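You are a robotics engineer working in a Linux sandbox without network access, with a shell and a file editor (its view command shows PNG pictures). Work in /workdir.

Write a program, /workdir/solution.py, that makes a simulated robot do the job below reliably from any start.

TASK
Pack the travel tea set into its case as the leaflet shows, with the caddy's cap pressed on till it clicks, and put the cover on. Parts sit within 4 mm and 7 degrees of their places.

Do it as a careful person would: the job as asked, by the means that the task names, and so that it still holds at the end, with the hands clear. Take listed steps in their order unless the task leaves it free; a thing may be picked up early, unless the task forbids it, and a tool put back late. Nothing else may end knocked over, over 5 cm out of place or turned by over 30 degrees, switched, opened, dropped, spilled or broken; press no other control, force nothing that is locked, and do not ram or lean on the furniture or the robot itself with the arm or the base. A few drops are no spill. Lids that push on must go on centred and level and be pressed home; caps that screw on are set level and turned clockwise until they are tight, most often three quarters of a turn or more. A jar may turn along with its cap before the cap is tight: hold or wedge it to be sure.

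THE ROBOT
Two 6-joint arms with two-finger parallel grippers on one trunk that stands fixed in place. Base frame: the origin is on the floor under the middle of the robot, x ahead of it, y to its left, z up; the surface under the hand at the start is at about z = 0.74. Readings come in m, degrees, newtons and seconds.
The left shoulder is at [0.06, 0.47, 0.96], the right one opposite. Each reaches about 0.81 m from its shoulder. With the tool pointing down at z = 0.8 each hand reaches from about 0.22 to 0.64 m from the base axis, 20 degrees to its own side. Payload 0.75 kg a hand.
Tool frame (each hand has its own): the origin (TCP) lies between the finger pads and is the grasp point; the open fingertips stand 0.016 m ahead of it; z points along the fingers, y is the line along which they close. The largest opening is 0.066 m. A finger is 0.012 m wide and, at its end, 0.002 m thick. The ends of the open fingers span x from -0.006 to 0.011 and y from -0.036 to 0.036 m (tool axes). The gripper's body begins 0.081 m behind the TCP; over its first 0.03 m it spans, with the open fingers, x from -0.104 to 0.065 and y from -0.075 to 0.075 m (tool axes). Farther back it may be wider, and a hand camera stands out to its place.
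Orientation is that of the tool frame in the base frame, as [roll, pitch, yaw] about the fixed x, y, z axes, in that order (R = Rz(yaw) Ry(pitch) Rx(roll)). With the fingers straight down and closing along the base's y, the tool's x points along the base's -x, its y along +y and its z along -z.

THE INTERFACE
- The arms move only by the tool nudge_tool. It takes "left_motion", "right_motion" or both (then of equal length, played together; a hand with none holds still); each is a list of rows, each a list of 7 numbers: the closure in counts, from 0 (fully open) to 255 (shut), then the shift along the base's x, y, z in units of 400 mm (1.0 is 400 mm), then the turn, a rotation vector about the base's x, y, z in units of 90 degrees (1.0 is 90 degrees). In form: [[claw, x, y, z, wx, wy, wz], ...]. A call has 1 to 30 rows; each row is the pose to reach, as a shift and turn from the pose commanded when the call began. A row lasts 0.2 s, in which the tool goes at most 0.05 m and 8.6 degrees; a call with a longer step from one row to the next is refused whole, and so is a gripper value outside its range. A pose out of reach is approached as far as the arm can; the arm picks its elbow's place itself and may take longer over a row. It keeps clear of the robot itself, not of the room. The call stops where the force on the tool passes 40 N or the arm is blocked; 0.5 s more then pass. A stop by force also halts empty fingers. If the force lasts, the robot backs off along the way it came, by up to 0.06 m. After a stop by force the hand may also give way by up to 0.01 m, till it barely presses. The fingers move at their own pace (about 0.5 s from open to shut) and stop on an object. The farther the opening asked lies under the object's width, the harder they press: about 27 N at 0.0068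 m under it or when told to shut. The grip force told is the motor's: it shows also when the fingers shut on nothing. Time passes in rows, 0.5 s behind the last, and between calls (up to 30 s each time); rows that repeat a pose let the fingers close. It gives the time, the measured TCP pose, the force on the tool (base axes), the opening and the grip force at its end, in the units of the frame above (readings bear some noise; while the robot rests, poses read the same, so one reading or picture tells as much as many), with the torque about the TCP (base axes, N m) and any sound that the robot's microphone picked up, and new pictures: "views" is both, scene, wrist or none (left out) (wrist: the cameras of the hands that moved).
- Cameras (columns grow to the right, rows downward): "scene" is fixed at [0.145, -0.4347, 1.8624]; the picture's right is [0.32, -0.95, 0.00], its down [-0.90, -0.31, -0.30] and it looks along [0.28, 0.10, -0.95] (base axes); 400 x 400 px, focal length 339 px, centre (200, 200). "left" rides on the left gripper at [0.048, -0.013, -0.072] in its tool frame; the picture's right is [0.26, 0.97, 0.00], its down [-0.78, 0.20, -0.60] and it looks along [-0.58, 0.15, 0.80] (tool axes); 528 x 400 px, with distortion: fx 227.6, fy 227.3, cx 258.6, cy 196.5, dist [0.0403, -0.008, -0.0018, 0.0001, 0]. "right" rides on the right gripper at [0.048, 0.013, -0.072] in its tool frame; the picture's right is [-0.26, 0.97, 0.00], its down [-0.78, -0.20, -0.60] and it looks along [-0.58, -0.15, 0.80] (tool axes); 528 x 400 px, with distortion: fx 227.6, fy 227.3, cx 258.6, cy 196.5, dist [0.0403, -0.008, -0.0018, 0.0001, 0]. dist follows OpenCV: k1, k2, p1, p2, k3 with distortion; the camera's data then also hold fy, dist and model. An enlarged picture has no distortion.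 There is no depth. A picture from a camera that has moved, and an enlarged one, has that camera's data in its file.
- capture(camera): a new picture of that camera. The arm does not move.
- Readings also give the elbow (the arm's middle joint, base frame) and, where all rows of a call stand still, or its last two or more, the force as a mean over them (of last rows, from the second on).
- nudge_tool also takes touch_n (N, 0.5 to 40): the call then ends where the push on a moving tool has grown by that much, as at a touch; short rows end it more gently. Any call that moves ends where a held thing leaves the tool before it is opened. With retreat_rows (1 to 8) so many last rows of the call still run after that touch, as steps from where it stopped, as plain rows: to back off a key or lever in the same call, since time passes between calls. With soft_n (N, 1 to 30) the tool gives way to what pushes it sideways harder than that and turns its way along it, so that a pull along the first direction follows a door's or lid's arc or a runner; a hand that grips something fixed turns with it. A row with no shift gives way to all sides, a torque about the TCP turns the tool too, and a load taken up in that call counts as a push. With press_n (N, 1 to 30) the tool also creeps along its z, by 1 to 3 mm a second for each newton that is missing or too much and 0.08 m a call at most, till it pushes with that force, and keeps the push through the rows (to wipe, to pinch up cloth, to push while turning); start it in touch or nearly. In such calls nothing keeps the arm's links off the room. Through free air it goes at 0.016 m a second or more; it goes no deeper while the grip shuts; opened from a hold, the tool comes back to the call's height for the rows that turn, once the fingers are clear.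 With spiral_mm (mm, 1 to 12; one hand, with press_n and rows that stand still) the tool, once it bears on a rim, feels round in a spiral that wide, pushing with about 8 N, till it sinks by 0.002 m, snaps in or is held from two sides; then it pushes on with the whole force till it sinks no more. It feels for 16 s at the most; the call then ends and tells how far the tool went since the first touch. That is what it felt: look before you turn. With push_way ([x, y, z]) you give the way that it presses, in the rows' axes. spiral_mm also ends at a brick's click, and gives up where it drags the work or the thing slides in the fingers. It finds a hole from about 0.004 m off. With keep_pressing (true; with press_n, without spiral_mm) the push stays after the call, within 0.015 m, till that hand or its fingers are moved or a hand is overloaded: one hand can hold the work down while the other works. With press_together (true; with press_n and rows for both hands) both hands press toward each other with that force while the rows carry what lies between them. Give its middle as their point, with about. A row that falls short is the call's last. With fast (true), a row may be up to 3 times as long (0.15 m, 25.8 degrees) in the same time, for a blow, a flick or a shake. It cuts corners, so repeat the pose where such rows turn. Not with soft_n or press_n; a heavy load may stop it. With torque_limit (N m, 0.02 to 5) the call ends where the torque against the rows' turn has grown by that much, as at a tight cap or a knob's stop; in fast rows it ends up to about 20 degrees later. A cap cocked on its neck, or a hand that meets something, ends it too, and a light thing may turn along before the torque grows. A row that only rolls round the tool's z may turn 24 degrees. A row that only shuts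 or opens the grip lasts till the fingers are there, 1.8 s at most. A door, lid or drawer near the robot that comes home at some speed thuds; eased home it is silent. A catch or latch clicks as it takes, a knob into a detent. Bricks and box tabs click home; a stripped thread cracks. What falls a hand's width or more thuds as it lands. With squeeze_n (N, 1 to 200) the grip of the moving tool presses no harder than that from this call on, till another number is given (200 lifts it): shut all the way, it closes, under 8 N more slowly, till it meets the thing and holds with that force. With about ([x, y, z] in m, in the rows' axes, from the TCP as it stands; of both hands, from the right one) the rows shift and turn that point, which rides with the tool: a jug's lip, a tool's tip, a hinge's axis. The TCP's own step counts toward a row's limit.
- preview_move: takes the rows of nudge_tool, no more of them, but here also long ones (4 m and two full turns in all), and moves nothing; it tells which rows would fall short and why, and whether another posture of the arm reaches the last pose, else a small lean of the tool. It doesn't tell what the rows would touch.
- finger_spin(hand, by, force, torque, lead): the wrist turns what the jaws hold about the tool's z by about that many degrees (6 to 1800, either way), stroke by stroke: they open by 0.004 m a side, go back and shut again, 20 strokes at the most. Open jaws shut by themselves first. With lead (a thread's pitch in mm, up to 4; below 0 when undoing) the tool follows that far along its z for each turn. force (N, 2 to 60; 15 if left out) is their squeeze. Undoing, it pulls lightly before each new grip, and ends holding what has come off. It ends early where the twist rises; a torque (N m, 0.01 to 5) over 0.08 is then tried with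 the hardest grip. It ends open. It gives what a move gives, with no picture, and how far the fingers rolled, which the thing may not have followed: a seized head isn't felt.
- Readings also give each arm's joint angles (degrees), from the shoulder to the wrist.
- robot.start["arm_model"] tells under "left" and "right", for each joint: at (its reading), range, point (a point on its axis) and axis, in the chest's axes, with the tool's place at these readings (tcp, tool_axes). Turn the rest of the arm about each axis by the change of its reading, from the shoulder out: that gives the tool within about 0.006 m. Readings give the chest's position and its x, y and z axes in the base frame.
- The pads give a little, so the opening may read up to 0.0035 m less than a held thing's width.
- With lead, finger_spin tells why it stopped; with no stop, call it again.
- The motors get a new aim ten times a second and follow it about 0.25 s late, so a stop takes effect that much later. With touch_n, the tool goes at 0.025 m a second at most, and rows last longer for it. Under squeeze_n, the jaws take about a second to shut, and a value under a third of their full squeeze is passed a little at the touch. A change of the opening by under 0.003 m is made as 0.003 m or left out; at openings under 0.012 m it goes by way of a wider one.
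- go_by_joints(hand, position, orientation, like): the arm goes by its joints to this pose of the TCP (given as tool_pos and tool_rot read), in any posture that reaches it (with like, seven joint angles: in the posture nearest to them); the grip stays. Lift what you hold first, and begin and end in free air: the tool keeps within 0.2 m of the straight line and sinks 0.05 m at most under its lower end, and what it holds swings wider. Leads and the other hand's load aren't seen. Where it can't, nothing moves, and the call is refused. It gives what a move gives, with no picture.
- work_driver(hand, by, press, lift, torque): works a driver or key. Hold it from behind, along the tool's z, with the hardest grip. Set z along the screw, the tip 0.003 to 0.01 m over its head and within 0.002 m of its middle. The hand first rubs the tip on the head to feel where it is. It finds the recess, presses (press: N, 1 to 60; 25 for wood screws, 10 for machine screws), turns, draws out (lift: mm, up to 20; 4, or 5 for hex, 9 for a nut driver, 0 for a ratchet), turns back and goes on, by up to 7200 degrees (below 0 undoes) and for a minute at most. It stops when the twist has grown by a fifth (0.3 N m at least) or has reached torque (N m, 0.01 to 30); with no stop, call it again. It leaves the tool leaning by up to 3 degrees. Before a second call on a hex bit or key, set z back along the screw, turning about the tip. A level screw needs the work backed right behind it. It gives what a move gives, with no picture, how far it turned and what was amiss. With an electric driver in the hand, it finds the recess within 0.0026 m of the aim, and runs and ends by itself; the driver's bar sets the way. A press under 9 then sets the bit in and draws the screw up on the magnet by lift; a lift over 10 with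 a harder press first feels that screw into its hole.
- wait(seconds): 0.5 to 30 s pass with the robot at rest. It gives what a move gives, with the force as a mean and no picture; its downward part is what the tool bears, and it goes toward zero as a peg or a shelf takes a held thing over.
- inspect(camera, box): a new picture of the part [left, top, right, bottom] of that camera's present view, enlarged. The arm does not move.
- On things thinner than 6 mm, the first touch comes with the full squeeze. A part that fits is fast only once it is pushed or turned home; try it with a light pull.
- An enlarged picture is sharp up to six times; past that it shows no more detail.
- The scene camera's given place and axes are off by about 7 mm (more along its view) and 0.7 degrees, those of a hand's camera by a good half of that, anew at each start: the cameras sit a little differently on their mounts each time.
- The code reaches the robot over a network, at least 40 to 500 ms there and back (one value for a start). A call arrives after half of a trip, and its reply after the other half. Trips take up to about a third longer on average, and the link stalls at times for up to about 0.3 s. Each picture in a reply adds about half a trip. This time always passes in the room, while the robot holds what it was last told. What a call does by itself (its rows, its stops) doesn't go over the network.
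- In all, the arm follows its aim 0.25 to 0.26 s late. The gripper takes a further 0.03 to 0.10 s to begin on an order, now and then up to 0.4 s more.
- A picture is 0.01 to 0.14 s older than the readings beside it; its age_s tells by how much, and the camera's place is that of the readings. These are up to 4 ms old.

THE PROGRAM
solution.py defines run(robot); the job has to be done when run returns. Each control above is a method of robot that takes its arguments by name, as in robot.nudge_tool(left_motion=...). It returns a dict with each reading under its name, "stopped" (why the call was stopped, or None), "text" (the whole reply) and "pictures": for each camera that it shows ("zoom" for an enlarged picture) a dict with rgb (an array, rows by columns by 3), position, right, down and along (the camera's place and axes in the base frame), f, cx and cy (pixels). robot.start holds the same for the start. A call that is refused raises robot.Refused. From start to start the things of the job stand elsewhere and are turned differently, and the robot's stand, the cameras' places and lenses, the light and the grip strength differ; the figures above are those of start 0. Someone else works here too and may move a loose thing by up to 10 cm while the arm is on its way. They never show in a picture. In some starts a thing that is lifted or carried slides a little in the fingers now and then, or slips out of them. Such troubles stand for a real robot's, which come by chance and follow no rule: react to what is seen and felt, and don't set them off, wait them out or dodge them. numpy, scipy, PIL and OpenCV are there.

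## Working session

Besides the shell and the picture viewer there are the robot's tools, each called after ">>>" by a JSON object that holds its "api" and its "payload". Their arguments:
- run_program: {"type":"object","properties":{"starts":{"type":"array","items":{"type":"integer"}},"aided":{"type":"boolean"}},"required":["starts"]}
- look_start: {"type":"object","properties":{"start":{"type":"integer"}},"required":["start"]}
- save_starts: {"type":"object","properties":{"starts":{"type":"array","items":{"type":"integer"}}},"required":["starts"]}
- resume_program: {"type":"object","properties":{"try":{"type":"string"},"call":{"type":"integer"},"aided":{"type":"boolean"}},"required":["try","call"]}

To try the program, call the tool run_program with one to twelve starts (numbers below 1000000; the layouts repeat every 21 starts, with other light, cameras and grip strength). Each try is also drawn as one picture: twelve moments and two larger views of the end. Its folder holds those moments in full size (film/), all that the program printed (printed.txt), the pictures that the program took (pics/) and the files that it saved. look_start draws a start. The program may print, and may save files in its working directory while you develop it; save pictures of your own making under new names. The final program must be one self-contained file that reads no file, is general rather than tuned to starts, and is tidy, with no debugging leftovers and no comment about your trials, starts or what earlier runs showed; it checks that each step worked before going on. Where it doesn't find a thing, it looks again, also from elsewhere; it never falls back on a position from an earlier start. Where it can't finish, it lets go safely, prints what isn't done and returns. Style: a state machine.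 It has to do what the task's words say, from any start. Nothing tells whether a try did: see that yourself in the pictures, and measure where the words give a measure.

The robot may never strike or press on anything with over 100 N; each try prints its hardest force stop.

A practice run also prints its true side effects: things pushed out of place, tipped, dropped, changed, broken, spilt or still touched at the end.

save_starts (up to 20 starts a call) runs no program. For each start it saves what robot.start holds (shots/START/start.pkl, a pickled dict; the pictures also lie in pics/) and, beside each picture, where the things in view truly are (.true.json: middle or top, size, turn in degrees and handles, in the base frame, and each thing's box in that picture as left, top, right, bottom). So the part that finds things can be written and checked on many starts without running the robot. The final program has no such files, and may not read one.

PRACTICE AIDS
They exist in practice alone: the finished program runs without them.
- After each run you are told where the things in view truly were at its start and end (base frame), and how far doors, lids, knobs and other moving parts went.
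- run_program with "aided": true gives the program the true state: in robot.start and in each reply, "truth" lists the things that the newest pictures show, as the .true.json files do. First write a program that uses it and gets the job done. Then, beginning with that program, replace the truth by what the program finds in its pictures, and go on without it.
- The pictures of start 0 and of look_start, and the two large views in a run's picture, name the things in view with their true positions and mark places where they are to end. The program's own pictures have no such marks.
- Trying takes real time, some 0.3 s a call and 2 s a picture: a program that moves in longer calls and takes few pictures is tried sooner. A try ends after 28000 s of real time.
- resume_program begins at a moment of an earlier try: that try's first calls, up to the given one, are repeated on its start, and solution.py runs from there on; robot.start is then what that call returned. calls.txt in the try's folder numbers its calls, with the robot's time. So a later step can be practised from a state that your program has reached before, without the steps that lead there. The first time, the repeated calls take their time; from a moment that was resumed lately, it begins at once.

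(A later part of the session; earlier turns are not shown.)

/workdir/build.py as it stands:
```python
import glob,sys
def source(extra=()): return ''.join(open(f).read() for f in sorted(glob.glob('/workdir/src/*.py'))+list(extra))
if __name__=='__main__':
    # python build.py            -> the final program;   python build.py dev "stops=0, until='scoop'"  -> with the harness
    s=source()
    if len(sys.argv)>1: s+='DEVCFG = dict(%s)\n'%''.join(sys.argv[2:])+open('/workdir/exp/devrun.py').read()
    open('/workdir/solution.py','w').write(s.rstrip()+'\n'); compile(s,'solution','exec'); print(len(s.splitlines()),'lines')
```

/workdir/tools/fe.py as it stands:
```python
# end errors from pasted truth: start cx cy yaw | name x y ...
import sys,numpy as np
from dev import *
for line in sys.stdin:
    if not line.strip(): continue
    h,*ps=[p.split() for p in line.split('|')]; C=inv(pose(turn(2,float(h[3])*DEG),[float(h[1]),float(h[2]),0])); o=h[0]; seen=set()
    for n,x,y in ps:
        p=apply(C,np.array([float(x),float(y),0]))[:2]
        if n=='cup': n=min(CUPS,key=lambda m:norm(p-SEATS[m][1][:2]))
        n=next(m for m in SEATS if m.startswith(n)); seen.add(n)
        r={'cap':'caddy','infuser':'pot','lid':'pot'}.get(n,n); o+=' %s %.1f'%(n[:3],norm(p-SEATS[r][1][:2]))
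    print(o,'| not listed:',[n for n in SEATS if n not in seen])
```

```bash
cd /workdir; cat src/h_job.py
```

```text
# ---------------------------------------------------------------- the job

# Hand poses for a look at the whole worktop: x, y, z, azimuth and tilt of the fingers.
VIEWPOINTS = {
    "left": [(0.33, 0.25, 1.03, 0, -10), (0.44, 0.26, 1.00, -20, -20), (0.52, 0.30, 0.97, -10, 5),
             (0.44, 0.24, 0.99, 55, -5), (0.40, 0.13, 0.99, -5, -15), (0.32, 0.05, 1.02, -10, -10),
             (0.50, 0.12, 0.96, -38, 12), (0.35, 0.09, 1.00, -52, -10), (0.44, 0.22, 0.98, -115, -5)],
    "right": [(0.46, -0.58, 1.03, -20, -15), (0.34, -0.54, 1.07, 0, -10), (0.43, -0.28, 1.01, -50, -5),
              (0.33, -0.22, 1.03, 0, -10), (0.42, -0.23, 1.00, 30, -20), (0.34, -0.09, 1.00, 52, -10),
              (0.48, -0.12, 0.96, 40, 12), (0.43, -0.25, 0.98, 115, -5)]}
# The leaflet's steps. Within one of them the order is free.
STEPS = [["scoop"], CUPS, TALL, ["cap"], ["infuser"], ["lid"], ["cover"]]
MOST_LEGS, MOST_SEARCHES, MOST_SURVEYS, MOST_PRESSES, MOST_STOPS = 14, 6, 3, 2, 15


class Job:
    """The state machine: each state is a method that returns the next state, or None at the end.

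    After the survey, each leg goes select, (preview), approach, grasp, carry, line_up, insert or
    set_down, release, check and back to select, which accepts a thing once it is seen in its seat.
    search, make_room, withdraw, retry, press and recover put right what a check finds amiss.
    """

    def __init__(self, robot):
        self.arms, self.refused = [Arm(robot, hand) for hand in HANDS], robot.Refused
        self.scene, self.tries, self.done = Scene(self.arms), collections.Counter(), []
        self.arm, self.name, self.leg = self.arms[0], None, None
        # While a thing is held: the tool's pose in its frame as last seen, and as when it last lay firm.
        self.grip = self.grasped = None
        self.unclicked = False

    def run(self):
        state = self.survey
        while state:
            state = self.step(state)
        left = [name for name in SEATS if name not in self.done] + ["the cap's click"] * self.unclicked
        print("Not done: " + ", ".join(left) if left else "The set is packed and covered.")

    def step(self, state):
        """Run a state. A stop leads to recover, and too many of them to the end."""
        try:
            return state()
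        except (Blocked, self.refused, np.linalg.LinAlgError) as stop:
            print(f"Held up: {stop}")
            self.tries["blocked"] += 1
            if self.tries["blocked"] < MOST_STOPS:
                return self.recover
            return self.finish if self.tries["blocked"] < MOST_STOPS + 3 else None

    # -------- the thing in hand

    @property
    def body(self):
        return self.scene.bodies[self.name]

    @property
    def parent(self):
        """What the thing is about to be set on, unless that is a free spot."""
        return SEATS[self.name][0] if self.leg.goal is None else None

    @property
    def depth(self):
        """How far the thing has to go in."""
        return SEATS[self.name][2] * MM if self.parent else 0.0

    def holding(self):
        return self.arm.width > 6 * MM

    def slid(self):
        """Whether the grip is no longer the one that the leg was planned for."""
        change = log6(inv(self.leg.grip) @ self.grip)
        return norm(change[:3]) > 7 * MM or norm(change[3:]) > 6 * DEG

    def rest(self):
        """The pose in which the thing is to be left."""
        planned = self.leg.leave @ inv(self.leg.grip)
        if not self.parent:
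            return planned
        seat = self.scene.seat(self.name)
        if self.body.shape.round:
            return pose(levelled(planned)[:3, :3], seat[:3, 3])
        return max(equivalents(self.name, seat, self.arm), key=lambda T: T[:3, 0] @ planned[:3, 0])

    def aim(self, height):
        """The tool pose that holds the thing at a height over its place."""
        return shifted(self.rest(), height * UP) @ self.grip

    def gap(self):
        """How far the highest point of the thing's foot is from being down."""
        return foot(self.body.shape, inv(self.rest()) @ self.arm.tool @ inv(self.grip))

    # -------- moving and looking

    def cloud(self):
        """Points on the working hand and on what it holds."""
        cloud = hand_cloud(self.arm.width)
        return cloud if self.grip is None else np.r_[cloud, load_cloud(self.body.shape, self.grip)]

    def lift(self):
        """Take the working hand up till it clears all that stands on the table."""
        T = raised(self.arm.tool, self.cloud())
        if T[2, 3] > self.arm.tool[2, 3] + 3 * MM:
            self.arm.follow(self.arm.solve(self.arm.drawn_in(between(self.arm.tool, T, 9)))[0])

    def travel(self, T):
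        """Take the working hand over everything to a tool pose, or to above it."""
        self.lift()
        cloud, bodies = self.cloud(), self.scene.others(None if self.grip is None else self.name)
        self.arm.follow(route(self.arm, self.arm.drawn_in(raised(T, cloud), 11 * MM), cloud, bodies))

    def park(self, arm):
        """Take a hand up and out to its own side."""
        self.arm, side = arm, arm.side
        T = pose(pointing(side * 45 * DEG), arm.given_base[:3, 3] + [0.21, side * 0.21, 0.08])
        if norm((arm.tool - T)[:3, 3]) > 0.06:
            self.travel(T)

    def use(self, arm, opening):
        """Get the other arm out of an arm's way, and open this one's fingers."""
        self.park(self.arms[1 - self.arms.index(arm)])
        self.arm = arm
        if abs(arm.width - opening) > 2 * MM:
            self.lift()
            arm.grip(opening)

    def tour(self, count):
        """Take both hands to their viewpoints in turn, a little differently each time."""
        aside = (count + 1) % 3 - 1
        for arm in self.arms:
            self.use(arm, OPEN)
            for x, y, z, azimuth, tilt in VIEWPOINTS[arm.hand]:
                self.travel(pose(pointing((azimuth + 12 * aside) * DEG, tilt * DEG), (x, y + 0.03 * aside, z)))
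                yield arm

    def look(self, focus=None):
        """Update the scene and the grip from a new shot. Returns the shot and the fits made in it."""
        shot, scene = self.arm.look(), self.scene
        shot.mask_fingers()
        if self.grip is None:
            return shot, scene.observe(shot, None, focus)
        floor = lowest(self.body.shape, scene.flat(self.name, shot.tool @ inv(self.grip)))
        fit, slid = in_hand(shot, self.name, self.grasped, scene.others(self.name) if self.name in PARTS else (), floor)
        fits = {self.name: fit} if fit.support > 0.6 else {}
        self.grip = inv(fit.T) @ shot.tool if fits else self.grip
        if slid:
            print(f"The {self.name} has slid in the fingers.")
            self.grasped = self.grip
        scene.put(self.name, shot.tool @ inv(self.grip))
        fits.update(scene.observe(shot, self.name, focus))
        shot.mask(self.body.shape, shot.tool @ inv(self.grip))
        return shot, fits

    def confirm(self, name):
        """Look at a thing; if it does not show where it should, look for it round about. Returns
        whether it is still within a few millimetres and degrees of where it was taken to be."""
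        before = self.scene.bodies[name].T
        shot, fits = self.look(name)
        if name not in fits:
            self.scene.find([shot], [name], around(before[:3, 3], 0.13))
        change = self.scene.bodies[name].T - before
        turned = change[:3, 2] if SHAPES[name].round else change[:3, :3] * 0.7
        return name not in self.scene.lost and norm(change[:3, 3]) < 0.012 and norm(turned) < 8 * DEG

    def push(self, T):
        """Press down at a tool pose, harder and harder till the cap snaps home, and ease off."""
        for depth in np.arange(3, 31, 3) * MM:
            if "snap" in self.arm.heard or self.arm.push > 26:
                break
            self.arm.follow(self.arm.solve(shifted(T, -depth * UP)[None])[0], learn=0)
        self.arm.straight(self.arm.tool, learn=0)

    # -------- states

    def survey(self):
        """Find everything from all viewpoints."""
        self.scene, misses = Scene(self.arms), self.tries["survey"]
        self.scene.survey([arm.look() for arm in self.tour(misses)], misses)
        self.tries["survey"] += 1
        if "case" in self.scene.bodies:
            return self.select
        return self.survey if self.tries["survey"] < MOST_SURVEYS else self.finish

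    def select(self):
        """Choose the next thing in the leaflet's order, and how to take it."""
        scene, tries = self.scene, self.tries
        step = next(filter(None, ([name for name in step if name not in self.done] for step in STEPS)), [])
        for name in ("case", *SEATS) if step else ():
            if name in scene.lost and tries["search", name] < (MOST_SEARCHES if name in ("case", *step) else 2):
                self.name = name
                return self.search
        ready = [name for name in step if name not in scene.lost and tries[name] < MOST_LEGS]
        if not ready or "case" in scene.lost:
            return self.finish
        for name in ready:
            if scene.seated(name, tries[name]):
                self.name = name
                return self.accept
        self.leg = plan(scene, self.arms, self.name) if self.name in ready else None
        self.leg = self.leg or min(filter(None, (plan(scene, self.arms, name) for name in ready)),
                                   key=lambda leg: leg.cost, default=None)
        self.name = self.leg.name if self.leg else ready[0]
        tries[self.name] += 1
        if not self.leg:
            return self.make_room
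        bare = norm((self.body.T - scene.seat(self.name))[:2, 3]) > 1.2 * self.body.shape.size
        return self.preview if bare and (self.parent in PARTS or self.name == "cover") else self.approach

    def make_room(self):
        """No grip will do: look at the thing afresh, and the next time move a neighbour away."""
        scene, places = self.scene, np.array([self.body.middle, self.scene.seat(self.name)[:3, 3]])
        self.tries["room"] += 1
        if self.tries["room"] % 2:
            scene.lost.add(self.name)
            return self.select
        apart = {body.name: norm(places - body.middle, axis=1).min()
                 for body in scene.others(self.name, *scene.packed) if body.name in PARTS}
        near = sorted((name for name in apart if apart[name] < 0.15), key=apart.get)
        self.leg = next(filter(None, (plan(scene, self.arms, name, aside=True) for name in near)), None)
        self.name = self.leg.name if self.leg else self.name
        return self.approach if self.leg else self.select

    def search(self):
        """Look for a lost thing round where it was, and every other time from all viewpoints."""
        scene, name, shots = self.scene, self.name, []
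        self.tries["search", name] += 1
        if name in scene.bodies and self.tries["search", name] % 2:
            point = self.body.middle * [1, 1, 0] + (TABLE + (0.15 if name == "cover" else 0.02)) * UP
            options = {arm: outlooks(arm, point, scene.others()) for arm in self.arms}
            self.use(min(options, key=lambda arm: options[arm][1]), OPEN)
            for T in options[self.arm][0]:
                self.travel(T)
                shots.append(self.look()[0])
            area = around(point, 0.16)
        else:
            tours = self.tries["search", name] // 2
            shots = [self.look()[0] for _ in self.tour(tours)]
            area = search_area(name, max(tours - 1, 0))
        scene.find(shots, scene.lost.intersection(PARTS) if name in PARTS else [name], area)
        if name not in scene.lost:
            self.tries["search", name] += self.tries["search", name] % 2
        return self.select

    def preview(self):
        """Look at a seat that the thing will hide, from where the hand will be."""
        self.use(self.leg.arm, OPEN)
        slanting = lean(self.leg.leave) < 135 * DEG
        self.travel(backed(shifted(self.leg.leave, (self.depth + 0.02) * UP), 0.06 * slanting))
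        if not self.confirm("case"):
            return self.select
        if self.parent != "case":
            self.look(self.parent)
        return self.approach

    def approach(self):
        """Bring the open fingers round the thing, looking at it on the way."""
        leg, arm, (_, depth, _, opening) = self.leg, self.leg.arm, HOLDS[self.name]
        hold = inv(leg.origin) @ leg.take

        def take():
            if not self.body.shape.round:
                return self.body.T @ hold
            swing = Rotation.from_rotvec(np.cross(leg.origin[:3, 2], self.body.T[:3, 2])).as_matrix()
            return pose(swing @ leg.origin[:3, :3], self.body.T[:3, 3]) @ hold

        self.use(arm, opening)
        self.travel(backed(take(), BACK_OFF))
        for by in (BACK_OFF, 0.03):
            arm.straight(arm.drawn_in(backed(take(), by)))
            if not self.confirm(self.name):
                return self.select
        leg.take, leg.origin = take(), self.body.T
        arm.settle(backed(leg.take, depth + 0.01), 1.2 * MM)
        return self.grasp if arm.settle(leg.take, 1.8 * MM, learn=4.5 * MM) < 4.5 * MM else self.withdraw

    def grasp(self):
        """Shut the fingers, and check by their opening that they hold the thing."""
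        grip = pinched(self.name, self.leg.grip @ inv(self.leg.take) @ self.arm.tool)
        self.arm.grip(0.0)
        if not self.holding() or not -12 * MM < self.arm.width - HOLDS[self.name][2] < 3.5 * MM:
            self.arm.grip(HOLDS[self.name][3])
            return self.withdraw
        self.grip = self.grasped = grip
        return self.carry

    def withdraw(self):
        """Back off from a grasp that did not come about."""
        self.arm.shunned.append(self.leg.take)
        self.arm.straight(self.arm.drawn_in(backed(self.arm.tool, BACK_OFF)), learn=0)
        self.confirm(self.name)
        return self.select

    def carry(self):
        """Lift the thing, see how it lies in the fingers, and take it over its place."""
        self.lift()
        self.look()
        if self.slid():
            self.leg = diverted(self.scene, self.leg, self.grip, aside=False)
        self.travel(self.aim(0.0))
        return self.line_up if self.holding() else self.recover

    def line_up(self):
        """Bring the thing down to just over its place by eye."""
        arm, scene, before = self.arm, self.scene, self.scene.bodies["case"].T
        for height in (22 * MM, 7 * MM, None) if self.parent else (12 * MM, None):
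            shot, fits = self.look("case" if self.parent else None)
            if self.parent and "case" in scene.strays:
                scene.find([shot], ["case"], around(before[:3, 3], 0.13))
            if self.parent and ("case" in scene.lost or self.name not in fits):
                return self.retry
            changed = self.slid() or norm((scene.bodies["case"].T - before)[:3, 3]) > 0.012
            if changed and self.tries["divert", self.name] < MOST_LEGS:
                self.tries["divert", self.name] += 1
                self.leg = diverted(scene, self.leg, self.grip, aside=False)
                return self.carry
            if height:
                arm.straight(arm.drawn_in(self.aim(self.depth + height)))
        return self.insert if self.parent else self.set_down

    def set_down(self):
        """Lower the thing onto a free spot till it stands."""
        for height in (6 * MM, -1.5 * MM):
            self.arm.straight(self.aim(height), 0.004, learn=0)
            if self.arm.tool[2, 3] > self.aim(height)[2, 3] + 4 * MM:
                break
        return self.release

    def insert(self):
        """Lower the thing into its seat. Where it meets a rim, circle on that to find the way in."""
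        arm, depth = self.arm, self.depth
        arm.heard = ""
        arm.settle(self.aim(depth + 3.5 * MM), 0.9 * MM)
        for radius in (0.0, 1.7, 3.2):
            entry = self.aim(max(depth - 7 * MM, -2 * MM))
            if radius:
                arm.follow(arm.solve(pose(None, circle(radius, 0, 14)[:, :3]) @ entry)[0], learn=0)
            arm.straight(entry, 0.004, learn=0)
            if self.gap() < depth - 3 * MM:
                arm.straight(self.aim(-2 * MM), 0.004, learn=0)
                self.look()
                if -8 * MM < self.gap() < max(2.8 * MM, 0.35 * depth):
                    if self.name == "cap":
                        self.push(self.aim(0.0))
                    elif self.name in NESTED and norm((arm.tool - self.aim(0.0))[:2, 3]) > 1.1 * MM:
                        arm.settle(self.aim(0.8 * MM), 0.9 * MM, learn=2.5 * MM)
                    return self.release
        return self.release if "snap" in arm.heard else self.retry

    def retry(self):
        """The thing has not gone in: try again, and every third time set it aside for a new grip."""
        self.tries["retry", self.name] += 1
        if self.tries["retry", self.name] % 3 == 0 or "case" in self.scene.lost:
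            self.leg = diverted(self.scene, self.leg, self.grip, aside=True)
        return self.carry

    def release(self):
        """Ease off, let go and back away."""
        arm, scene, name = self.arm, self.scene, self.name
        scene.put(name, arm.tool @ inv(self.grip))
        if not self.parent:
            scene.enter(name, scene.flat(name, self.body.T) if name == "scoop" else self.body.T)
        scene.lost.add(name)
        arm.straight(arm.tool, learn=0)
        self.grip = None
        arm.grip(min(HOLDS[name][2] + LET_GO, OPEN))
        arm.straight(arm.drawn_in(backed(arm.tool, 0.05)), 0.008, learn=0)
        return self.check

    def check(self):
        """See where the thing has come to rest."""
        self.scene.lost.discard(self.name)
        self.confirm(self.name)
        if self.name == "cap" and "snap" in self.arm.heard:
            self.scene.put(self.name, self.scene.seat(self.name))
        return self.select

    def accept(self):
        """A thing sits where it belongs. The cap also has to have snapped home."""
        if self.name == "cap":
            self.unclicked = not any("snap" in arm.heard for arm in self.arms)
            if self.unclicked and self.tries["press"] < MOST_PRESSES:
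                return self.press
        self.scene.pack(self.name)
        self.done.append(self.name)
        return self.select

    def press(self):
        """Push the cap home with the shut fingertips."""
        arm, R = self.leg.arm, self.leg.leave[:3, :3]
        corner = np.array([PAD_X - 5.1 * np.clip(R[2, 0] / 0.1, -1, 1), 0.0, TIP]) * MM
        touch = pose(R, apply(self.body.T, self.body.shape.height * UP) - R @ corner)
        self.tries["press"] += 1
        self.use(arm, 0.0)
        self.travel(shifted(touch, 0.02 * UP))
        arm.settle(shifted(touch, 5 * MM * UP), 1.2 * MM)
        self.push(touch)
        arm.straight(arm.drawn_in(shifted(touch, 0.04 * UP)), learn=0)
        arm.grip(OPEN)
        return self.check

    def recover(self):
        """After a stop: rise, and go on with what is in the hand, or look for what has left it."""
        if self.leg:
            self.leg.arm.shunned.append(self.leg.take if self.grip is None else self.leg.leave)
        if self.grip is not None:
            self.arm.grip(0.0)
            if not self.holding():
                print(f"The {self.name} has slipped out of the fingers.")
                self.scene.put(self.name, self.arm.tool @ inv(self.grip))
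                self.scene.lost.add(self.name)
                self.grip = None
        self.lift()
        if self.grip is not None:
            return self.retry
        return self.select if "case" in self.scene.bodies else self.survey

    def finish(self):
        """Put back whatever is still held, and take both hands clear."""
        if self.grip is not None:
            self.travel(self.leg.take)
            self.arm.straight(self.leg.take, 0.006, learn=0)
            self.grip = None
            self.arm.grip(OPEN)
        for arm in sorted(self.arms, key=lambda arm: arm is not self.arm):
            self.park(arm)


def run(robot):
    """Do the job, and print how it has ended."""
    Job(robot).run()
```

```bash
cd /workdir/tools; cat > /tmp/t039.txt <<'EOF'
356 499 -145 -91|pot 549 -58|pit 547 -149|cad 544 -237|cup 475 -111|cup 474 -178|cup 474 -246|inf 549 -56|lid 549 -55|scoop 428 -143|cover 500 -144|cap 544 -237
358 494 -158 -91|pot 543 -70|pit 542 -162|cad 540 -250|cup 473 -56|cup 471 -122|cup 470 -191|cup 469 -258|inf 542 -70|lid 541 -69|scoop 421 -156|cover 494 -158|cap 540 -250
359 480 -354 -86|pot 522 -263|pit 529 -357|cad 534 -442|cup 451 -254|cup 455 -322|cup 460 -389|inf 522 -263|lid 522 -263|cover 481 -355|cap 534 -442
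361 508 -169 -88|pot 552 -79|pit 557 -173|cad 559 -259|cup 480 -68|cup 482 -137|cup 484 -205|cup 488 -273|inf 550 -79|lid 551 -79|scoop 437 -173|cover 509 -170|cap 559 -259
362 465 -171 0|pot 378 -124|pit 471 -126|cad 558 -124|cup 362 -195|cup 431 -194|cup 499 -195|inf 378 -124|lid 378 -125|scoop 465 -243|cover 464 -171|cap 558 -124
363 505 -137 -93|pot 557 -51|cad 547 -232|cup 487 -33|cup 480 -169|cup 477 -237|inf 556 -51|lid 556 -51|scoop 436 -133|cover 505 -137|cap 547 -232
364 475 -103 171|pot 556 -163|pit 464 -148|cup 580 -95|cup 513 -85|cup 445 -75|cup 378 -65|inf 555 -163|lid 554 -163|scoop 487 -31|cover 475 -103
365 504 -164 -90|pot 553 -74|pit 553 -169|cad 550 -256|cup 481 -62|cup 480 -130|cup 481 -198|cup 481 -265|inf 552 -75|lid 552 -74|scoop 432 -164|cover 504 -163|cap 550 -256
366 475 -210 76|pot 408 -282|pit 431 -192|cad 452 -108|cup 473 -314|cup 488 -248|cup 506 -182|inf 406 -282|lid 406 -281|scoop 544 -227|cover 474 -209|cap 452 -108
367 514 -263 -84|pot 552 -169|pit 562 -263|cad 572 -349|cup 480 -165|cup 487 -232|cup 495 -299|cup 502 -368|inf 553 -170|lid 552 -170|scoop 445 -271|cover 514 -264|cap 572 -349
EOF
python fe.py < /tmp/t039.txt; nproc; free -g
```

```text
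356 pot 1.5 pit 2.1 cad 0.9 blu 0.9 whi 0.8 bla 0.8 inf 2.4 lid 3.2 sco 0.9 cov 1.4 cap 0.9 | not listed: ['green cup']
358 pot 1.0 pit 2.1 cad 1.0 gre 1.1 blu 1.6 whi 0.7 bla 1.7 inf 1.0 lid 2.4 sco 1.7 cov 0.0 cap 1.0 | not listed: []
359 pot 1.3 pit 2.2 cad 0.9 gre 1.9 blu 1.1 whi 1.5 inf 1.3 lid 1.3 cov 1.4 cap 0.9 | not listed: ['scoop', 'black cup']
361 pot 0.4 pit 2.0 cad 0.9 gre 0.7 blu 1.5 whi 1.8 bla 1.3 inf 1.9 lid 1.0 sco 1.6 cov 1.4 cap 0.9 | not listed: []
362 pot 1.0 pit 2.2 cad 1.0 gre 1.0 blu 0.8 whi 0.2 inf 1.0 lid 1.4 sco 0.5 cov 1.0 cap 1.0 | not listed: ['black cup']
363 pot 0.7 cad 0.7 gre 1.0 whi 0.9 bla 1.3 inf 0.8 lid 0.8 sco 2.4 cov 0.0 cap 0.7 | not listed: ['blue cup', 'pitcher']
364 pot 1.4 pit 1.4 gre 0.7 blu 0.7 whi 0.8 bla 1.5 inf 0.5 lid 0.6 sco 1.6 cov 0.0 | not listed: ['caddy', 'cap']
365 pot 2.8 pit 2.0 cad 1.0 gre 0.8 blu 0.2 whi 0.8 bla 1.3 inf 1.4 lid 2.2 sco 0.5 cov 1.0 cap 1.0 | not listed: []
366 pot 2.0 pit 1.8 cad 1.4 gre 0.8 blu 2.0 whi 0.8 inf 2.9 lid 3.7 sco 0.5 cov 1.4 cap 1.4 | not listed: ['black cup']
367 pot 1.6 pit 0.7 cad 1.7 gre 1.0 blu 0.4 whi 1.2 bla 1.5 inf 1.6 lid 0.7 sco 2.2 cov 1.0 cap 1.7 | not listed: []
2
               total        used        free      shared  buff/cache   available
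Mem:               3           0           3           0           0           3
Swap:              0           0           0
```

```bash
cd /workdir; python build.py; cmp solution.py sol_038.py && echo same; cat tools/dev.py | head -40; cat exp/devrun.py; ls runs | grep -E '^(039|040|027|029)'
```

```text
2065 lines
same
import sys,pickle,glob,time; sys.path[:0]=['/workdir','/workdir/tools']
import build
import os
_t='/tmp/sol_%d.py'%os.getpid(); _f=open(_t,'w'); _f.write(build.source()); _f.close(); os.replace(_t,'/workdir/tools/sol.py')
from sol import *
import sol
from mont import mont,save
np.set_printoptions(suppress=True,linewidth=170,precision=2)
def loadlog(run): return pickle.load(open(sorted(glob.glob(f'/workdir/runs/{run}*/log.pkl'))[0],'rb'))
def dots(v,pts,im=None,col=(255,0,255),S=2):
    if im is None: im=cv2.resize(v.rgb,None,fx=S,fy=S,interpolation=cv2.INTER_CUBIC)
    for u in pts: cv2.circle(im,tuple(int(x) for x in np.round((u+.5)*S-.5)),1,col,-1)
    return im
def logs(): return sorted(glob.glob('/workdir/runs/010*')+glob.glob('/workdir/runs/015*'))
def survey(d):
    log=pickle.load(open(d+'/log.pkl','rb'))
    class R: start=log[0]['out']
    arms={h:Arm(R,h) for h in HANDS}; shots=[]; tr={}
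    for e in log:
        for t in e['out'].get('truth') or []:
            tr.setdefault((t['name'],tuple(np.round(t['centre'],2))),t)
        if e['name']=='nudge_tool':
            for a in arms.values(): a.reply=e['out']
        if e['name']=='capture' and e['args']['camera'] in HANDS:
            h=e['args']['camera']; shots.append(Shot(arms[h],e["out"]["pictures"][h])); shots[-1].rgb=e["out"]["pictures"][h]["rgb"]
    return arms,shots,list(tr.values())
def draw(s,bodies,S=1.5,im=None,col=(255,0,255)):
    if im is None: im=cv2.resize(s.rgb,None,fx=S,fy=S,interpolation=cv2.INTER_CUBIC)
    for b in bodies:
        e=s.edges(b.shape,b.T,[o for o in bodies if o is not b])[0] if len(b.shape.edges) or b.shape.outlines else np.concatenate([s.pixels(apply(inv(s.camera)@b.T,p[0])) for p in b.shape.patches])
        for u in e: cv2.circle(im,tuple(int(x) for x in np.round((u+.5)*S-.5)),int(S>2.5 or len(b.shape.edges)+len(b.shape.outlines)==0),col,-1)
    return im
NAMES={'fitted tea case':'case','clay brewing pot':'pot','sharing pitcher':'pitcher','sealed travel caddy':'caddy','steel infuser':'infuser','clay pot lid':'lid','bamboo tea scoop':'scoop','bamboo case cover':'cover','travel caddy cap':'cap','tea ware board':'board','bamboo washing basket':'basket','travel tea set leaflet':'leaflet'}
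def shape_of(n): return PARTS.get(n) or dict(case=CASE,cover=COVER,board=BOARD,basket=BASKET,leaflet=LEAFLET)[n]
def tbodies(tr):
    out={}; cups=['green cup','blue cup','white cup','black cup']
    for t in tr:
        n=NAMES.get(t['name']) or (cups.pop(0) if t['name']=='tasting cup' and cups else None)
        if not n or n in out: continue
        b=Body(n,shape_of(n),pose(turn(2,(t['yaw']+(90 if n in('basket','leaflet') else 0))*DEG),np.array(t['centre'])-[0,0,t['size'][2]/2])); b.tilt=t['tilt']; b.centre=np.array(t['centre']); b.half=t['size'][2]/2


# ======== development harness
import pickle, time, traceback, copy, os
np.set_printoptions(suppress=True, precision=1, linewidth=200)
DEV = dict(blocked=6, stops=2, calls=1000, cpu=500, wall=2400, until=None, quiet=False)
DEV.update(DEVCFG)
class Abort(Exception): pass
NAMES = {'fitted tea case':'case','clay brewing pot':'pot','sharing pitcher':'pitcher','sealed travel caddy':'caddy','steel infuser':'infuser','clay pot lid':'lid','bamboo tea scoop':'scoop','bamboo case cover':'cover','travel caddy cap':'cap','tea ware board':'board'}
class Logged:
    def __init__(s, robot):
        s.robot, s.start, s.Refused, s.log, s.tag, s.truth, s.stops, s.t0, s.c0 = robot, robot.start, robot.Refused, [], "", [], 0, time.time(), time.process_time()
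        s.log.append(dict(name="start", tag="", args={}, out=dict(robot.start)))
    def __getattr__(s, name):
        def call(**k):
            o = getattr(s.robot, name)(**k); d = dict(o)
            d["pictures"] = {c: {a: b for a, b in p.items() if a != "rgb"} for c, p in (o.get("pictures") or {}).items()}
            s.log.append(dict(name=name, tag=s.tag, args=k, out=d))
            if name == "capture": s.truth = o.get("truth") or []
            s.stops += bool(o.get("stopped") and "left the" not in o["stopped"])
            for line in o["text"].splitlines():
                if not line.startswith(("left_", "right_", "left joints", "right joints", "clock", "chest", "head", "taken", "truth", "stops so")): print("   TEXT", len(s.log) - 1, line[:130])
            if s.stops > DEV["stops"] or len(s.log) > DEV["calls"] or time.process_time() - s.c0 > DEV["cpu"] or time.time() - s.t0 > DEV["wall"]: raise Abort()
            return o
        return call
def snapshot(job):
    rs = [(a.robot, a.reply) for a in job.arms]
    for a in job.arms: a.robot, a.reply = None, {k: v for k, v in a.reply.items() if k not in ("pictures", "truth")}
    import io
    class P(pickle.Pickler):
        def persistent_id(s, o):
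            if isinstance(o, Shape): return "shape:" + next((n for n, v in SHAPES.items() if v is o), "case")
            if isinstance(o, type) and o.__module__ == Job.__module__: return "class:" + o.__name__
            if isinstance(o, Shot): return "shot:"
        def reducer_override(s, o):
            if type(o).__module__ == Job.__module__ and not isinstance(o, type): return object.__new__, (type(o),), o.__dict__
            return NotImplemented
    f = io.BytesIO(); P(f).dump(job)
    for a, (r, y) in zip(job.arms, rs): a.robot, a.reply = r, y
    return f.getvalue()
def terr(robot, name, T):
    c = apply(T, SHAPES[name].middle)
    ts = [t for t in robot.truth if NAMES.get(t["name"]) == name or ("cup" in name and t["name"] == "tasting cup")]
    if not ts: return "-"
    t = min(ts, key=lambda t: norm(np.array(t["centre"]) - c))
    return "%s tilt %.0f/%s" % ((c - t["centre"]) / MM, lean(T) / DEG, t["tilt"]) + ("" if SHAPES[name].round else " yaw %.1f" % ((heading(T) / DEG - t["yaw"] + 90) % 180 - 90))
def run(robot):
    import contextlib
    with open("trace.txt", "w", buffering=1) as f, contextlib.redirect_stdout(f): run_(robot)
    lines = open("trace.txt").read().splitlines()
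    print("\n".join(l[:250] for l in lines[-2:]))
def run_(robot):
    robot = Logged(robot); job = Job(robot); snaps = {}
    out = []
    look0 = Job.look
    def look(s, focus=None, *a, **k):
        snaps["look", len(robot.log)] = (focus, snapshot(s))
        r = look0(s, focus, *a, **k); B = s.scene.bodies; F = r[1]
        print("   look %d: %d seen%s" % (len(robot.log) - 1, len(F), " LOST %s" % s.scene.lost if s.scene.lost else ""),
              "| %s %s %s" % (focus, "%.2f" % F[focus].support if focus in F else "UNSEEN", terr(robot, focus, B[focus].T)) if focus else "",
              "| held %.2f %s grip %s" % (F[s.name].support if s.name in F else -1, terr(robot, s.name, s.arm.tool @ inv(s.grip)), log6(inv(s.leg.grip) @ s.grip) / [MM, MM, MM, DEG, DEG, DEG]) if s.grip is not None else "")
        return r
    Job.look = look
    straight0, init0 = Arm.straight, Blocked.__init__
    def straight(s, T, *a, **k):
        straight0(s, T, *a, **k); s.miss = (s.tool - T)[:3, 3] / MM
        if robot.tag in ("set_down", "press", "insert"): print("      %d miss" % (len(robot.log) - 1), s.miss, "f", np.array(s.reply[s.hand + "_contact_force"]), "gap %.1f" % (job.gap() / MM) if job.grip is not None else "")
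    Arm.straight = straight
    def init(s, *a): print("   BLOCKED", len(robot.log) - 1, str(a)[:80], [f.name for f in traceback.extract_stack()[-6:-1]]); init0(s, *a)
    Blocked.__init__ = init
    rng = np.random.default_rng(int(abs(robot.start["left_tool_pos"][0] + 3 * robot.start["right_tool_pos"][2] + robot.start["pictures"]["left"]["f"]) * 1e5) + DEV.get("seed", 0))
    if DEV.get("steps"): STEPS[:] = DEV["steps"]
    todo = {n: rng.choice(DEV.get("modes", ["lift", "lift", "way", "goal", "seat"])) for n in DEV.get("drop", ())}
    carry0 = Job.carry
    def carry(s):
        mode = todo.get(s.name)
        if mode is None or (mode == "seat" and not s.parent): return carry0(s)
        del todo[s.name]
        s.lift(); s.look()
        if mode != "lift":
            A, B = s.arm.tool, raised(s.aim(0.0), s.cloud())
            s.travel(between(A, B, 10)[rng.integers(2, 9) if mode == "way" else 9])
        for _ in range(30):
            a, tilt = rng.uniform(0, 2 * np.pi), rng.uniform(*DEV.get("tilt", (5, 50))) * DEG * (0.15 if s.name == "cover" else 1)
            c = apply(s.arm.tool @ inv(s.grip), s.body.shape.middle)
            T = raised(pose(None, c) @ exp6(np.r_[0, 0, 0, tilt * np.cos(a), tilt * np.sin(a), 0]) @ pose(None, -c) @ s.arm.tool, s.cloud())
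            if strain(s.arm, T) < 8 and clearance(T[None], s.cloud(), s.scene.others(s.name))[0] > 0.005: s.arm.straight(T); break
        else: tilt = 0
        s.arm.grip(OPEN); robot.wait(seconds=1.5); robot.capture(camera="scene")
        ts = [t for t in robot.truth if NAMES.get(t["name"]) == s.name]
        print("   DROP %d %s %s let go at %s tilt %.0f ->" % (len(robot.log) - 1, s.name, mode, np.round(apply(s.arm.tool @ inv(s.grip), s.body.shape.middle), 3).tolist(), tilt / DEG), [(t["centre"], t["tilt"]) for t in ts])
        raise Blocked("injected")
    Job.carry = carry
    G = globals(); plan0, way0, select0 = G["plan"], G["other_way_up"], Job.select
    flip = dict(phase=0 if DEV.get("flip") else 2, mode=rng.choice(DEV.get("flip") or [0]))
    if flip["mode"] == "drop": flip["phase"] = 2; todo["cap"] = rng.choice(["lift", "way", "goal", "seat"])
    def way(shot, T):
        r = way0(shot, T); print("   WAY", r, "lean %.0f" % (lean(T) / DEG), "phase", flip["phase"])
        return r
    def select(s):
        b = s.scene.bodies.get("cap")
        if flip["phase"] == 0 and "caddy" in s.done and b is not None and "cap" not in s.scene.lost:
            flip["phase"] = 1; print("   FLIP begins", flip["mode"])
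        elif flip["phase"] == 1 and (lean(b.T) > (160 if flip["mode"] == "over" else 70) * DEG or s.tries["cap"] > 6):
            flip["phase"] = 2; s.scene.put("cap", pose(None, b.middle + [0.02, -0.02, 0.07])); s.scene.lost.add("cap"); s.tries["cap"] = 1; robot.capture(camera="scene")
            print("   FLIPPED", len(robot.log) - 1, [(t["centre"], t["tilt"]) for t in robot.truth if NAMES.get(t["name"]) == "cap"])
        return select0(s)
    def plan(scene, arms, name, aside=False):
        if name != "cap" or flip["phase"] != 1: return plan0(scene, arms, name, aside)
        b, O = scene.bodies["cap"], overturned(SHAPES["cap"], np.eye(4)); T = b.T; b.T = T @ O
        g = plan0(scene, arms, name, True); b.T = T
        if g: g.origin, g.grip, g.goal = T, O @ g.grip, g.goal @ O
        return g
    G["plan"], G["other_way_up"], Job.select = plan, way, select
    state = job.survey
    try:
        while state:
            robot.tag = state.__name__; snaps["state", len(robot.log) - 1, state.__name__] = snapshot(job)
            a = job.arm
            if state.__name__ == "approach":
                g = job.leg; print("== %s %s cost %.1f tilt %.0f/%.0f %s" % (job.name, g.arm.hand, g.cost, 180 - lean(g.take) / DEG, 180 - lean(g.leave) / DEG, "seat" if g.goal is None else np.round(g.goal[:3, 3], 3).tolist()),
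                                   "t=%.0f cpu=%.0f wall=%.0f" % (max(a.reply["clock"] for a in job.arms), time.process_time() - robot.c0, time.time() - robot.t0))
            elif state.__name__ not in ("select", "grasp", "check"):
                print("%d %s %s" % (len(robot.log) - 1, state.__name__, job.name), "w=%.1f f=%s" % (a.width / MM, np.array(a.reply[a.hand + "_contact_force"])))
            if DEV["until"] in job.done or job.tries["blocked"] > DEV["blocked"]: break
            state = job.step(state)
    except Exception:
        print(traceback.format_exc()[-900:])
    Job.look, Arm.straight, Blocked.__init__, Job.carry = look0, straight0, init0, carry0
    G["plan"], G["other_way_up"], Job.select = plan0, way0, select0
    pickle.dump((robot.log, snaps), open("log.pkl", "wb"))
    print("END calls=%d t=%.0f cpu=%.0f wall=%.0f" % (len(robot.log), max(a.reply["clock"] for a in job.arms), time.process_time() - robot.c0, time.time() - robot.t0), "left:", [n for n in SEATS if n not in job.done], {k: v for k, v in job.tries.items() if k not in SEATS and k != "survey" and v or v > 2})
027_start0
027_start10
027_start13
027_start15
027_start17
027_start19
027_start2
027_start4
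027_start6
027_start7
027_start8
027_start9
029_start212
029_start213
029_start214
029_start215
029_start216
029_start217
029_start218
029_start219
029_start220
029_start221
039_start356
039_start357
039_start358
039_start359
039_start361
039_start362
039_start363
039_start364
039_start365
039_start366
039_start367
039_start368
040_start10
040_start13
040_start16
040_start17
040_start2
040_start20
040_start357
040_start368
040_start4
040_start5
040_start6
040_start8
```

```bash
cd /workdir; cat src/g_plan.py
```

```text
# ---------------------------------------------------------------- planning grips and ways

# Height of the grip on the thing, how far the fingertips reach past it, width there, opening to go in.
HOLDS = {name: np.array(values) * MM for name, values in {
    "scoop": (12.5, 4.5, 22, 42), "pot": (33, 9, 59.5, 66), "pitcher": (45, 11, 52.5, 66), "caddy": (41, 10, 45, 62),
    "cap": (10, 6, 46, 62), "infuser": (33.5, 4.5, 54, 66), "lid": (21, 4.5, 14, 34), "cover": (112.5, 10, 16, 44),
    **{name: (29, 7, 46.3, 63) for name in CUPS}}.items()}
TRANSIT = TABLE + 0.086  # the height that clears all the parts, packed or not
BACK_OFF = 0.075  # how far from a thing the hand begins to go straight in
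LET_GO = 0.012  # how far the fingers open to let go
RELAY = 3.0  # the cost of setting a thing down on the way


@functools.cache
def grips(name, fallen):
    """Tool poses, in a thing's frame, that hold it across its y axis, and what each costs.
    Tall things are best held low down. The dear grips hold a thing high up and by the very
    fingertips, which reaches farther, or lean to a side.
    The scoop is held off its middle, so that the camera sees both its ends."""
    shape, (height, depth) = SHAPES[name], HOLDS[name][:2]
    tilts = (0, 9, 18, 26, 33, 40, 46, 52, -9, -18, -26, -33, -40)
    table = [(tilt, side, height, depth, abs(side) / 8)
             for side in (range(-48, 49, 8) if name == "scoop" else [0]) for tilt in tilts]
    if name in TALL:
        table += [(tilt, 0, max(height - 9 * MM, depth + 21 * MM), depth, -0.8) for tilt in tilts[:6]]
    if shape.round:
        top = max(height, min(shape.height - 8 * MM, height + 5 * MM))
        table += [(tilt, side, top, reach * MM, 18 - 2.5 * reach + abs(side) / 2) for tilt in (43, 46, 49, 52, 55)
                  for side in (0, -8, 8, -13, 13) for reach in (6.5, 4.5, 2.5) if not side or tilt > 50 and reach > 4]
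    if fallen:
        table += [(way * tilt, 0, height if tilt < 100 else 0.4 * shape.height, min(depth, 7 * MM), 0.0)
                  for tilt in (75, 90, 110, 128, 142) for way in (-1, 1)]
    tilt, side, height, depth, cost = np.array(table).T
    R = turn(0, side * DEG) @ turn(1, np.pi - tilt * DEG)
    place = height[:, None] * UP - PAD_X * MM * R[..., 0] - (TIP * MM - depth)[:, None] * R[..., 2]
    return pose(R, place - [0.016 * (name == "scoop"), 0, 0]), cost


def equivalents(name, T, arm):
    """The poses in which a thing looks the same as at T."""
    if not SHAPES[name].round:
        return T @ pose(yaws(180))
    x, y, _ = T[2, :3] if lean(T) > 30 * DEG else (T - arm.base)[:3, 3] * [1, 1, 0] @ T[:3, :3]
    return T @ pose(turn(2, np.arctan2(y, x)) @ yaws(6))


def skin(x, y, z, step):
    """Points on the faces of a box."""
    axes = [np.linspace(*span, int(np.ceil((span[1] - span[0]) / step)) + 1) for span in (x, y, z)]
    return [p for p in itertools.product(*axes) if any(v in span for v, span in zip(p, (x, y, z)))]


# The robot's own stand, and points on the hand behind the fingers.
STAND = Body("stand", Shape([box((-300, 180), (-620, 620), (0, 828))]), np.eye(4))
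HAND = np.array(skin((-22, 22), (-76, 76), (-104, -79), 19) + skin((22, 66), (-28, 28), (-110, -72), 19)
                + skin((-114, -22), (-28, 28), (-136, -88), 20) + skin((-35, 35), (-30, 30), (-230, -100), 35)) * MM


def hand_cloud(width):
    """Points on the hand at an opening, each with the room that it needs."""
    z = np.array([TIP, 12, 7, 0, -8, -18, -32, -47, -60])
    half, outer = np.interp(-z, [-TIP, 47], [5.1, 27]), np.interp(-z, [-TIP, 21, 47], [2.5, 17.5, 26])
    points = [np.c_[PAD_X + s * half, side * (width / MM / 2 + y), z] * MM
              for side in (-1, 1) for s in (-1, 0, 1) for y in ((TIP - z) * 0.09, outer)]
    flanges = [(PAD_X + s * x, side * (width / MM / 2 + y), z)
               for side in (-1, 1) for s in (-1, 1) for y in (28, 37) for x, z in FLANGE]
    body = np.r_[HAND, np.array(flanges) * MM]
    return np.r_[np.c_[np.concatenate(points), np.tile(1 + (TIP - z) / 20, len(points)) * MM],
                 np.c_[body, np.full(len(body), 5 * MM)]]


def load_cloud(shape, grip):
    """Points on a held thing, each with the room that it needs."""
    points = shape.points[::max(1, len(shape.points) // 60)]
    if not shape.round:
        points = np.r_[points, rectangle(*shape.corners[-1, :2] / MM, 0, 20)[:, :3]]
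    return np.c_[apply(inv(grip), points), np.full(len(points), 0.12 * shape.radius)]


def clearance(poses, cloud, bodies, floor=TABLE, most=0.02):
    """For each tool pose, the least room that a cloud has to spare, up to a limit."""
    P = apply(np.float32(poses), np.float32(cloud[:, :3]))
    room = np.minimum(P[..., 2] - floor, most + cloud[:, 3])
    for body in (STAND, *bodies):
        corners = apply(body.T, body.shape.corners)
        low, high = corners.min(0) - most - 6 * MM, corners.max(0) + most + 6 * MM
        near = np.nonzero((P[..., 2] < high[2]) & (P[..., 1] < high[1]) & (P[..., 1] > low[1])
                          & (P[..., 0] < high[0]) & (P[..., 0] > low[0]))
        room[near] = np.minimum(room[near], body.gap(P[near]))
    return (room - cloud[:, 3]).min(-1)


def backed(T, by):
    """Tool poses drawn back along the fingers."""
    return shifted(T, -by * T[..., :3, 2])


def raised(T, cloud):
    """Tool poses lifted, where need be, till a cloud clears everything that stands on the table."""
    bottom = (apply(T, cloud[:, :3])[..., 2] - cloud[:, 3]).min(-1)
    return shifted(T, np.maximum(TRANSIT - bottom, 0)[..., None] * UP)


def strain(arm, T):
    """How awkward tool poses are for an arm (infinite where it cannot take them).
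    Poses like one that has failed count as awkward too."""
    q, possible = arm.solve(T)
    _, shoulder, elbow, roll, pitch, spin = np.moveaxis(q / DEG, -1, 0)
    cost = ((np.maximum(shoulder - 68, 0) / 3) ** 2 + (np.maximum(42 - elbow, 0) / 12) ** 2
            + (np.maximum(np.abs(pitch - 58) - 32, 0) / 8) ** 2 + (roll / 65) ** 4 + (spin / 125) ** 4)
    for failed in arm.shunned:
        cost += 2 * np.exp(-np.square((T - failed) / [0.5, 0.5, 0.5, 0.04]).sum((-2, -1)))
    return np.where(possible, cost, np.inf)


def stances(arm, name, T, bodies, opening, holds, prices=0.0):
    """For each of some grips, the best tool pose on a thing that is at a pose, and its cost."""
    poses = equivalents(name, T, arm)
    tools = poses[:, None] @ holds
    lift = max(TRANSIT - lowest(SHAPES[name], poses[0]), 0.02) * UP
    away = arm.drawn_in(np.stack([shifted(tools, lift), backed(tools, BACK_OFF)]))
    cost = (strain(arm, tools) + 0.3 * strain(arm, away).sum(0) + 0.5 * prices
            + ((np.pi - lean(tools)) / (32 * DEG)) ** 2 + (tools[..., 2, 1] / 0.25) ** 2)
    cloud, tried = hand_cloud(opening), np.zeros(cost.shape, bool)
    front = cloud[:, 2] > -0.03
    for _ in range(len(poses)):
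        best = cost.argmin(0), np.arange(cost.shape[1])
        fresh = tuple(index[~tried[best] & np.isfinite(cost[best])] for index in best)
        if not len(fresh[0]):
            break
        T = tools[fresh]
        way = [backed(T, by) for by in (0.025, 0.05, BACK_OFF)] + [shifted(T, share * lift) for share in (0.4, 1)]
        way = np.r_[T[None], arm.drawn_in(np.stack(way))]
        tips, rest = (clearance(way, cloud[part], bodies) for part in (front, ~front))
        room, spare = np.minimum(tips, rest).min(0), np.r_[tips[1:], rest].min(0)
        free = (tips.min(0) > -0.3 * MM) & (room > -2.5 * MM)
        cost[fresh] += np.where(free, 2 * (1 - spare / 0.02) ** 4 + np.exp(-room / MM), np.inf)
        tried[fresh] = True
    best = cost.argmin(0), np.arange(cost.shape[1])
    return cost[best], tools[best]


@dataclasses.dataclass
class Leg:
    """One arm's way to take a thing from its origin to a goal (None for its seat) with one grip.
    take and leave are the tool's poses at the two ends."""
    cost: float
    name: str
    arm: Arm
    grip: np.ndarray
    origin: np.ndarray
    take: np.ndarray
    goal: np.ndarray
    leave: np.ndarray


def free_spots(scene, name):
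    """Poses on flat, open ground between the arms where a part could be set down, best first, each with
    what it costs more than the first. Things that may roll are best kept well back from the table's edge."""
    shape, bodies = SHAPES[name], scene.others("board")
    rolls, front = name in TALL or lean(scene.bodies[name].T) > UPTURNED, max(scene.edge - 0.012, 0.25)
    spots = lattice(((front + 0.06, 0.6), (-0.3, 0.3)), 0.015, TABLE, yaws(360 if shape.round else 30, (0, 180)))
    foot = apply(spots, shape.patches[-1][0] * [1, 1, 0])
    level = scene.level(foot)
    spots[:, 2, 3] = level[:, 0]
    room = np.min([body.gap(foot + 0.012 * UP).min(1) for body in bodies], axis=0)
    far = np.hypot(spots[:, 0, 3] - 0.06, np.abs(spots[:, 1, 3]) + 0.47)
    costs = np.maximum(np.c_[far - 0.55, 0.05 - room, front + 0.17 - spots[:, 0, 3]], 0) @ [25, 50, 40 * rolls]
    costs[(np.ptp(level, axis=1) > 0) | (room < 0.012) | (foot[..., 0].min(1) < front + 0.025)] = np.inf
    least = costs.min()
    while np.isfinite(costs.min()):
        spot = spots[costs.argmin()]
        yield spot, costs.min() - least
        near = norm(spots[:, :2, 3] - spot[:2, 3], axis=1) < 0.04
        costs[near & (np.abs(spots[:, :3, 0] @ spot[:3, 0]) > 0.95)] = np.inf


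def plan(scene, arms, name, aside=False):
    """The next leg toward a thing's seat: straight there, or to a free spot from where it goes better.
    To set a part aside is to take it to any free spot. A scoop that lies rolled over
    is laid down there half righted, and rolls the rest of the way. A round part that has fallen
    and cannot be stood up from where it lies is first laid down the better way round. One that is
    upside down and hemmed in is taken out into the open as it is."""
    bodies, origin, (_, _, width, opening) = scene.others(name), scene.bodies[name].T, HOLDS[name]
    shape, rolled = SHAPES[name], name == "scoop" and 25 * DEG < lean(origin) < 70 * DEG
    rest = toppled(shape, turn(0, np.arcsin(origin[2, 1]) / 2))[0] if rolled else np.eye(4)
    fallen, upturned = bool(shape.round and lean(origin) > 50 * DEG), lean(origin) > UPTURNED
    holds, prices = grips(name, fallen)

    def table(T, opening=opening):
        return {arm: stances(arm, name, T, bodies, opening, holds, prices) for arm in arms}

    def best(sources, targets, goal, onward=0.0):
        arm = min(arms, key=lambda arm: (sources[arm][0] + targets[arm][0]).min())
        costs = sources[arm][0] + targets[arm][0]
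        k = costs.argmin()
        return Leg(costs[k] + onward, name, arm, holds[k], origin, sources[arm][1][k], goal, targets[arm][1][k])

    sources = table(origin)
    targets = None if aside else table(scene.seat(name), min(width + LET_GO, OPEN))
    legs = [] if aside else [best(sources, targets, None)]
    for count, (spot, cost) in enumerate(itertools.islice(free_spots(scene, name), 30) if name in PARTS else ()):
        least = min((leg.cost for leg in legs), default=np.inf)
        if least < RELAY + cost + 0.5 or (count > 5 and least < 15):
            break
        there = table(spot)
        onward = RELAY + 0.3 * cost + (0 if aside else best(there, targets, None).cost)
        legs.append(best(sources, table(spot @ rest) if rolled else there, spot @ rest, onward))
        if fallen and count < 4 and min(least, legs[-1].cost) > 10:
            for goal in spot @ pose(yaws(45)) @ toppled(shape, turn(0, min(lean(origin), 90 * DEG)))[0]:
                lying = table(goal)
                further = RELAY + min(best(lying, there, spot).cost, 25) + 3 * abs(goal[1, 2]) * upturned
                legs.append(best(sources, lying, goal, onward + further))
            if upturned:
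                goal = overturned(shape, spot)
                legs.append(best(sources, table(goal), goal, onward + 80))
    return min((leg for leg in legs if np.isfinite(leg.cost)), key=lambda leg: leg.cost, default=None)


def diverted(scene, leg, grip, aside):
    """A leg with a new end that suits the present grip: the seat, else a free spot, else its origin."""
    name = leg.name
    spots = free_spots(scene, name) if name in PARTS and "case" not in scene.lost else ()
    goals = [] if aside else [leg.goal]
    for goal in itertools.chain(goals, (spot for spot, _ in itertools.islice(spots, 30)), [leg.origin]):
        cost, tool = stances(leg.arm, name, scene.seat(name) if goal is None else goal, scene.others(name),
                             min(HOLDS[name][2] + LET_GO, OPEN), grip[None])
        if cost[0] < 15:
            return dataclasses.replace(leg, grip=grip, goal=goal, leave=tool[0])
    leave = shifted(leg.take, (lowest(SHAPES[name], leg.origin) - lowest(SHAPES[name], leg.take @ inv(grip))) * UP)
    return dataclasses.replace(leg, grip=grip, goal=leave @ inv(grip), leave=leave)


def outlooks(arm, point, bodies):
    """Tool poses from which an arm's camera sees a point from up to three sides, and their cost."""
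    radial, tilts = np.arctan2(*(point - arm.base[:3, 3])[1::-1]), np.arange(-10, 51, 10) * DEG
    R = pointing(radial + np.array([[-55], [0], [55]]) * DEG, tilts)
    T = raised(pose(R, point - R @ [-0.06, 0.0, 0.165]), hand_cloud(OPEN))
    costs = strain(arm, T) + (tilts / (40 * DEG)) ** 2
    costs[clearance(T, hand_cloud(OPEN), bodies) < 0.015] = np.inf
    return [row[cost.argmin()] for row, cost in zip(T, costs) if cost.min() < 20], np.minimum(costs.min(1), 20).sum()


def route(arm, goal, cloud, bodies):
    """Joint angles for a way to a tool pose: direct where that is clear, else higher and nearer the shoulder."""
    start, best = arm.tool, (-np.inf, None)
    for rise, pull in ((0, 0), (0.03, 0), (0.03, 0.04), (0.07, 0.06), (0.1, 0.12), (0.12, 0.18)):
        vias = [shifted(T, rise * UP - pull * unit((T - arm.base)[:3, 3] * [1, 1, 0])) for T in (start, goal) if rise]
        q, possible = arm.solve(np.array([start] + vias + [goal]))
        if not possible[1:].all():
            continue
        marks = np.r_[0, np.cumsum(np.abs(np.diff(q, axis=0) / [1, 1, 1.5, 2, 2, 2]).max(1) + 1e-6)]
        count = int(marks[-1] / (3.5 * DEG)) + 3
        at = marks[-1] * (0.5 - 0.5 * np.cos(np.pi * np.arange(count + 1) / count))
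        path = np.stack([np.interp(at, marks, angles) for angles in q.T], 1)
        tools, _, points = chain(arm.base, path)
        room = clearance(tools, cloud, bodies, TRANSIT - 0.025, 0.03)
        forearm = points[:, 2:3] + np.linspace(0, 1, 7)[:, None] * (points[:, 3:4] - points[:, 2:3])
        room = np.min([room] + [body.gap(forearm).min(1) - 0.035 for body in bodies if body.name == "leaflet"], axis=0)
        places = tools[:, :3, 3]
        needed = np.minimum(*(room[k] - 2 * MM + 0.2 * norm(places - places[k], axis=1) for k in (0, -1)))
        best = max(best, ((room - np.minimum(needed, 0.015)).min(), path[1:]), key=lambda entry: entry[0])
        if best[0] >= 0:
            break
    if best[0] < -0.012:
        raise Blocked("no free way")
    return best[1]
```

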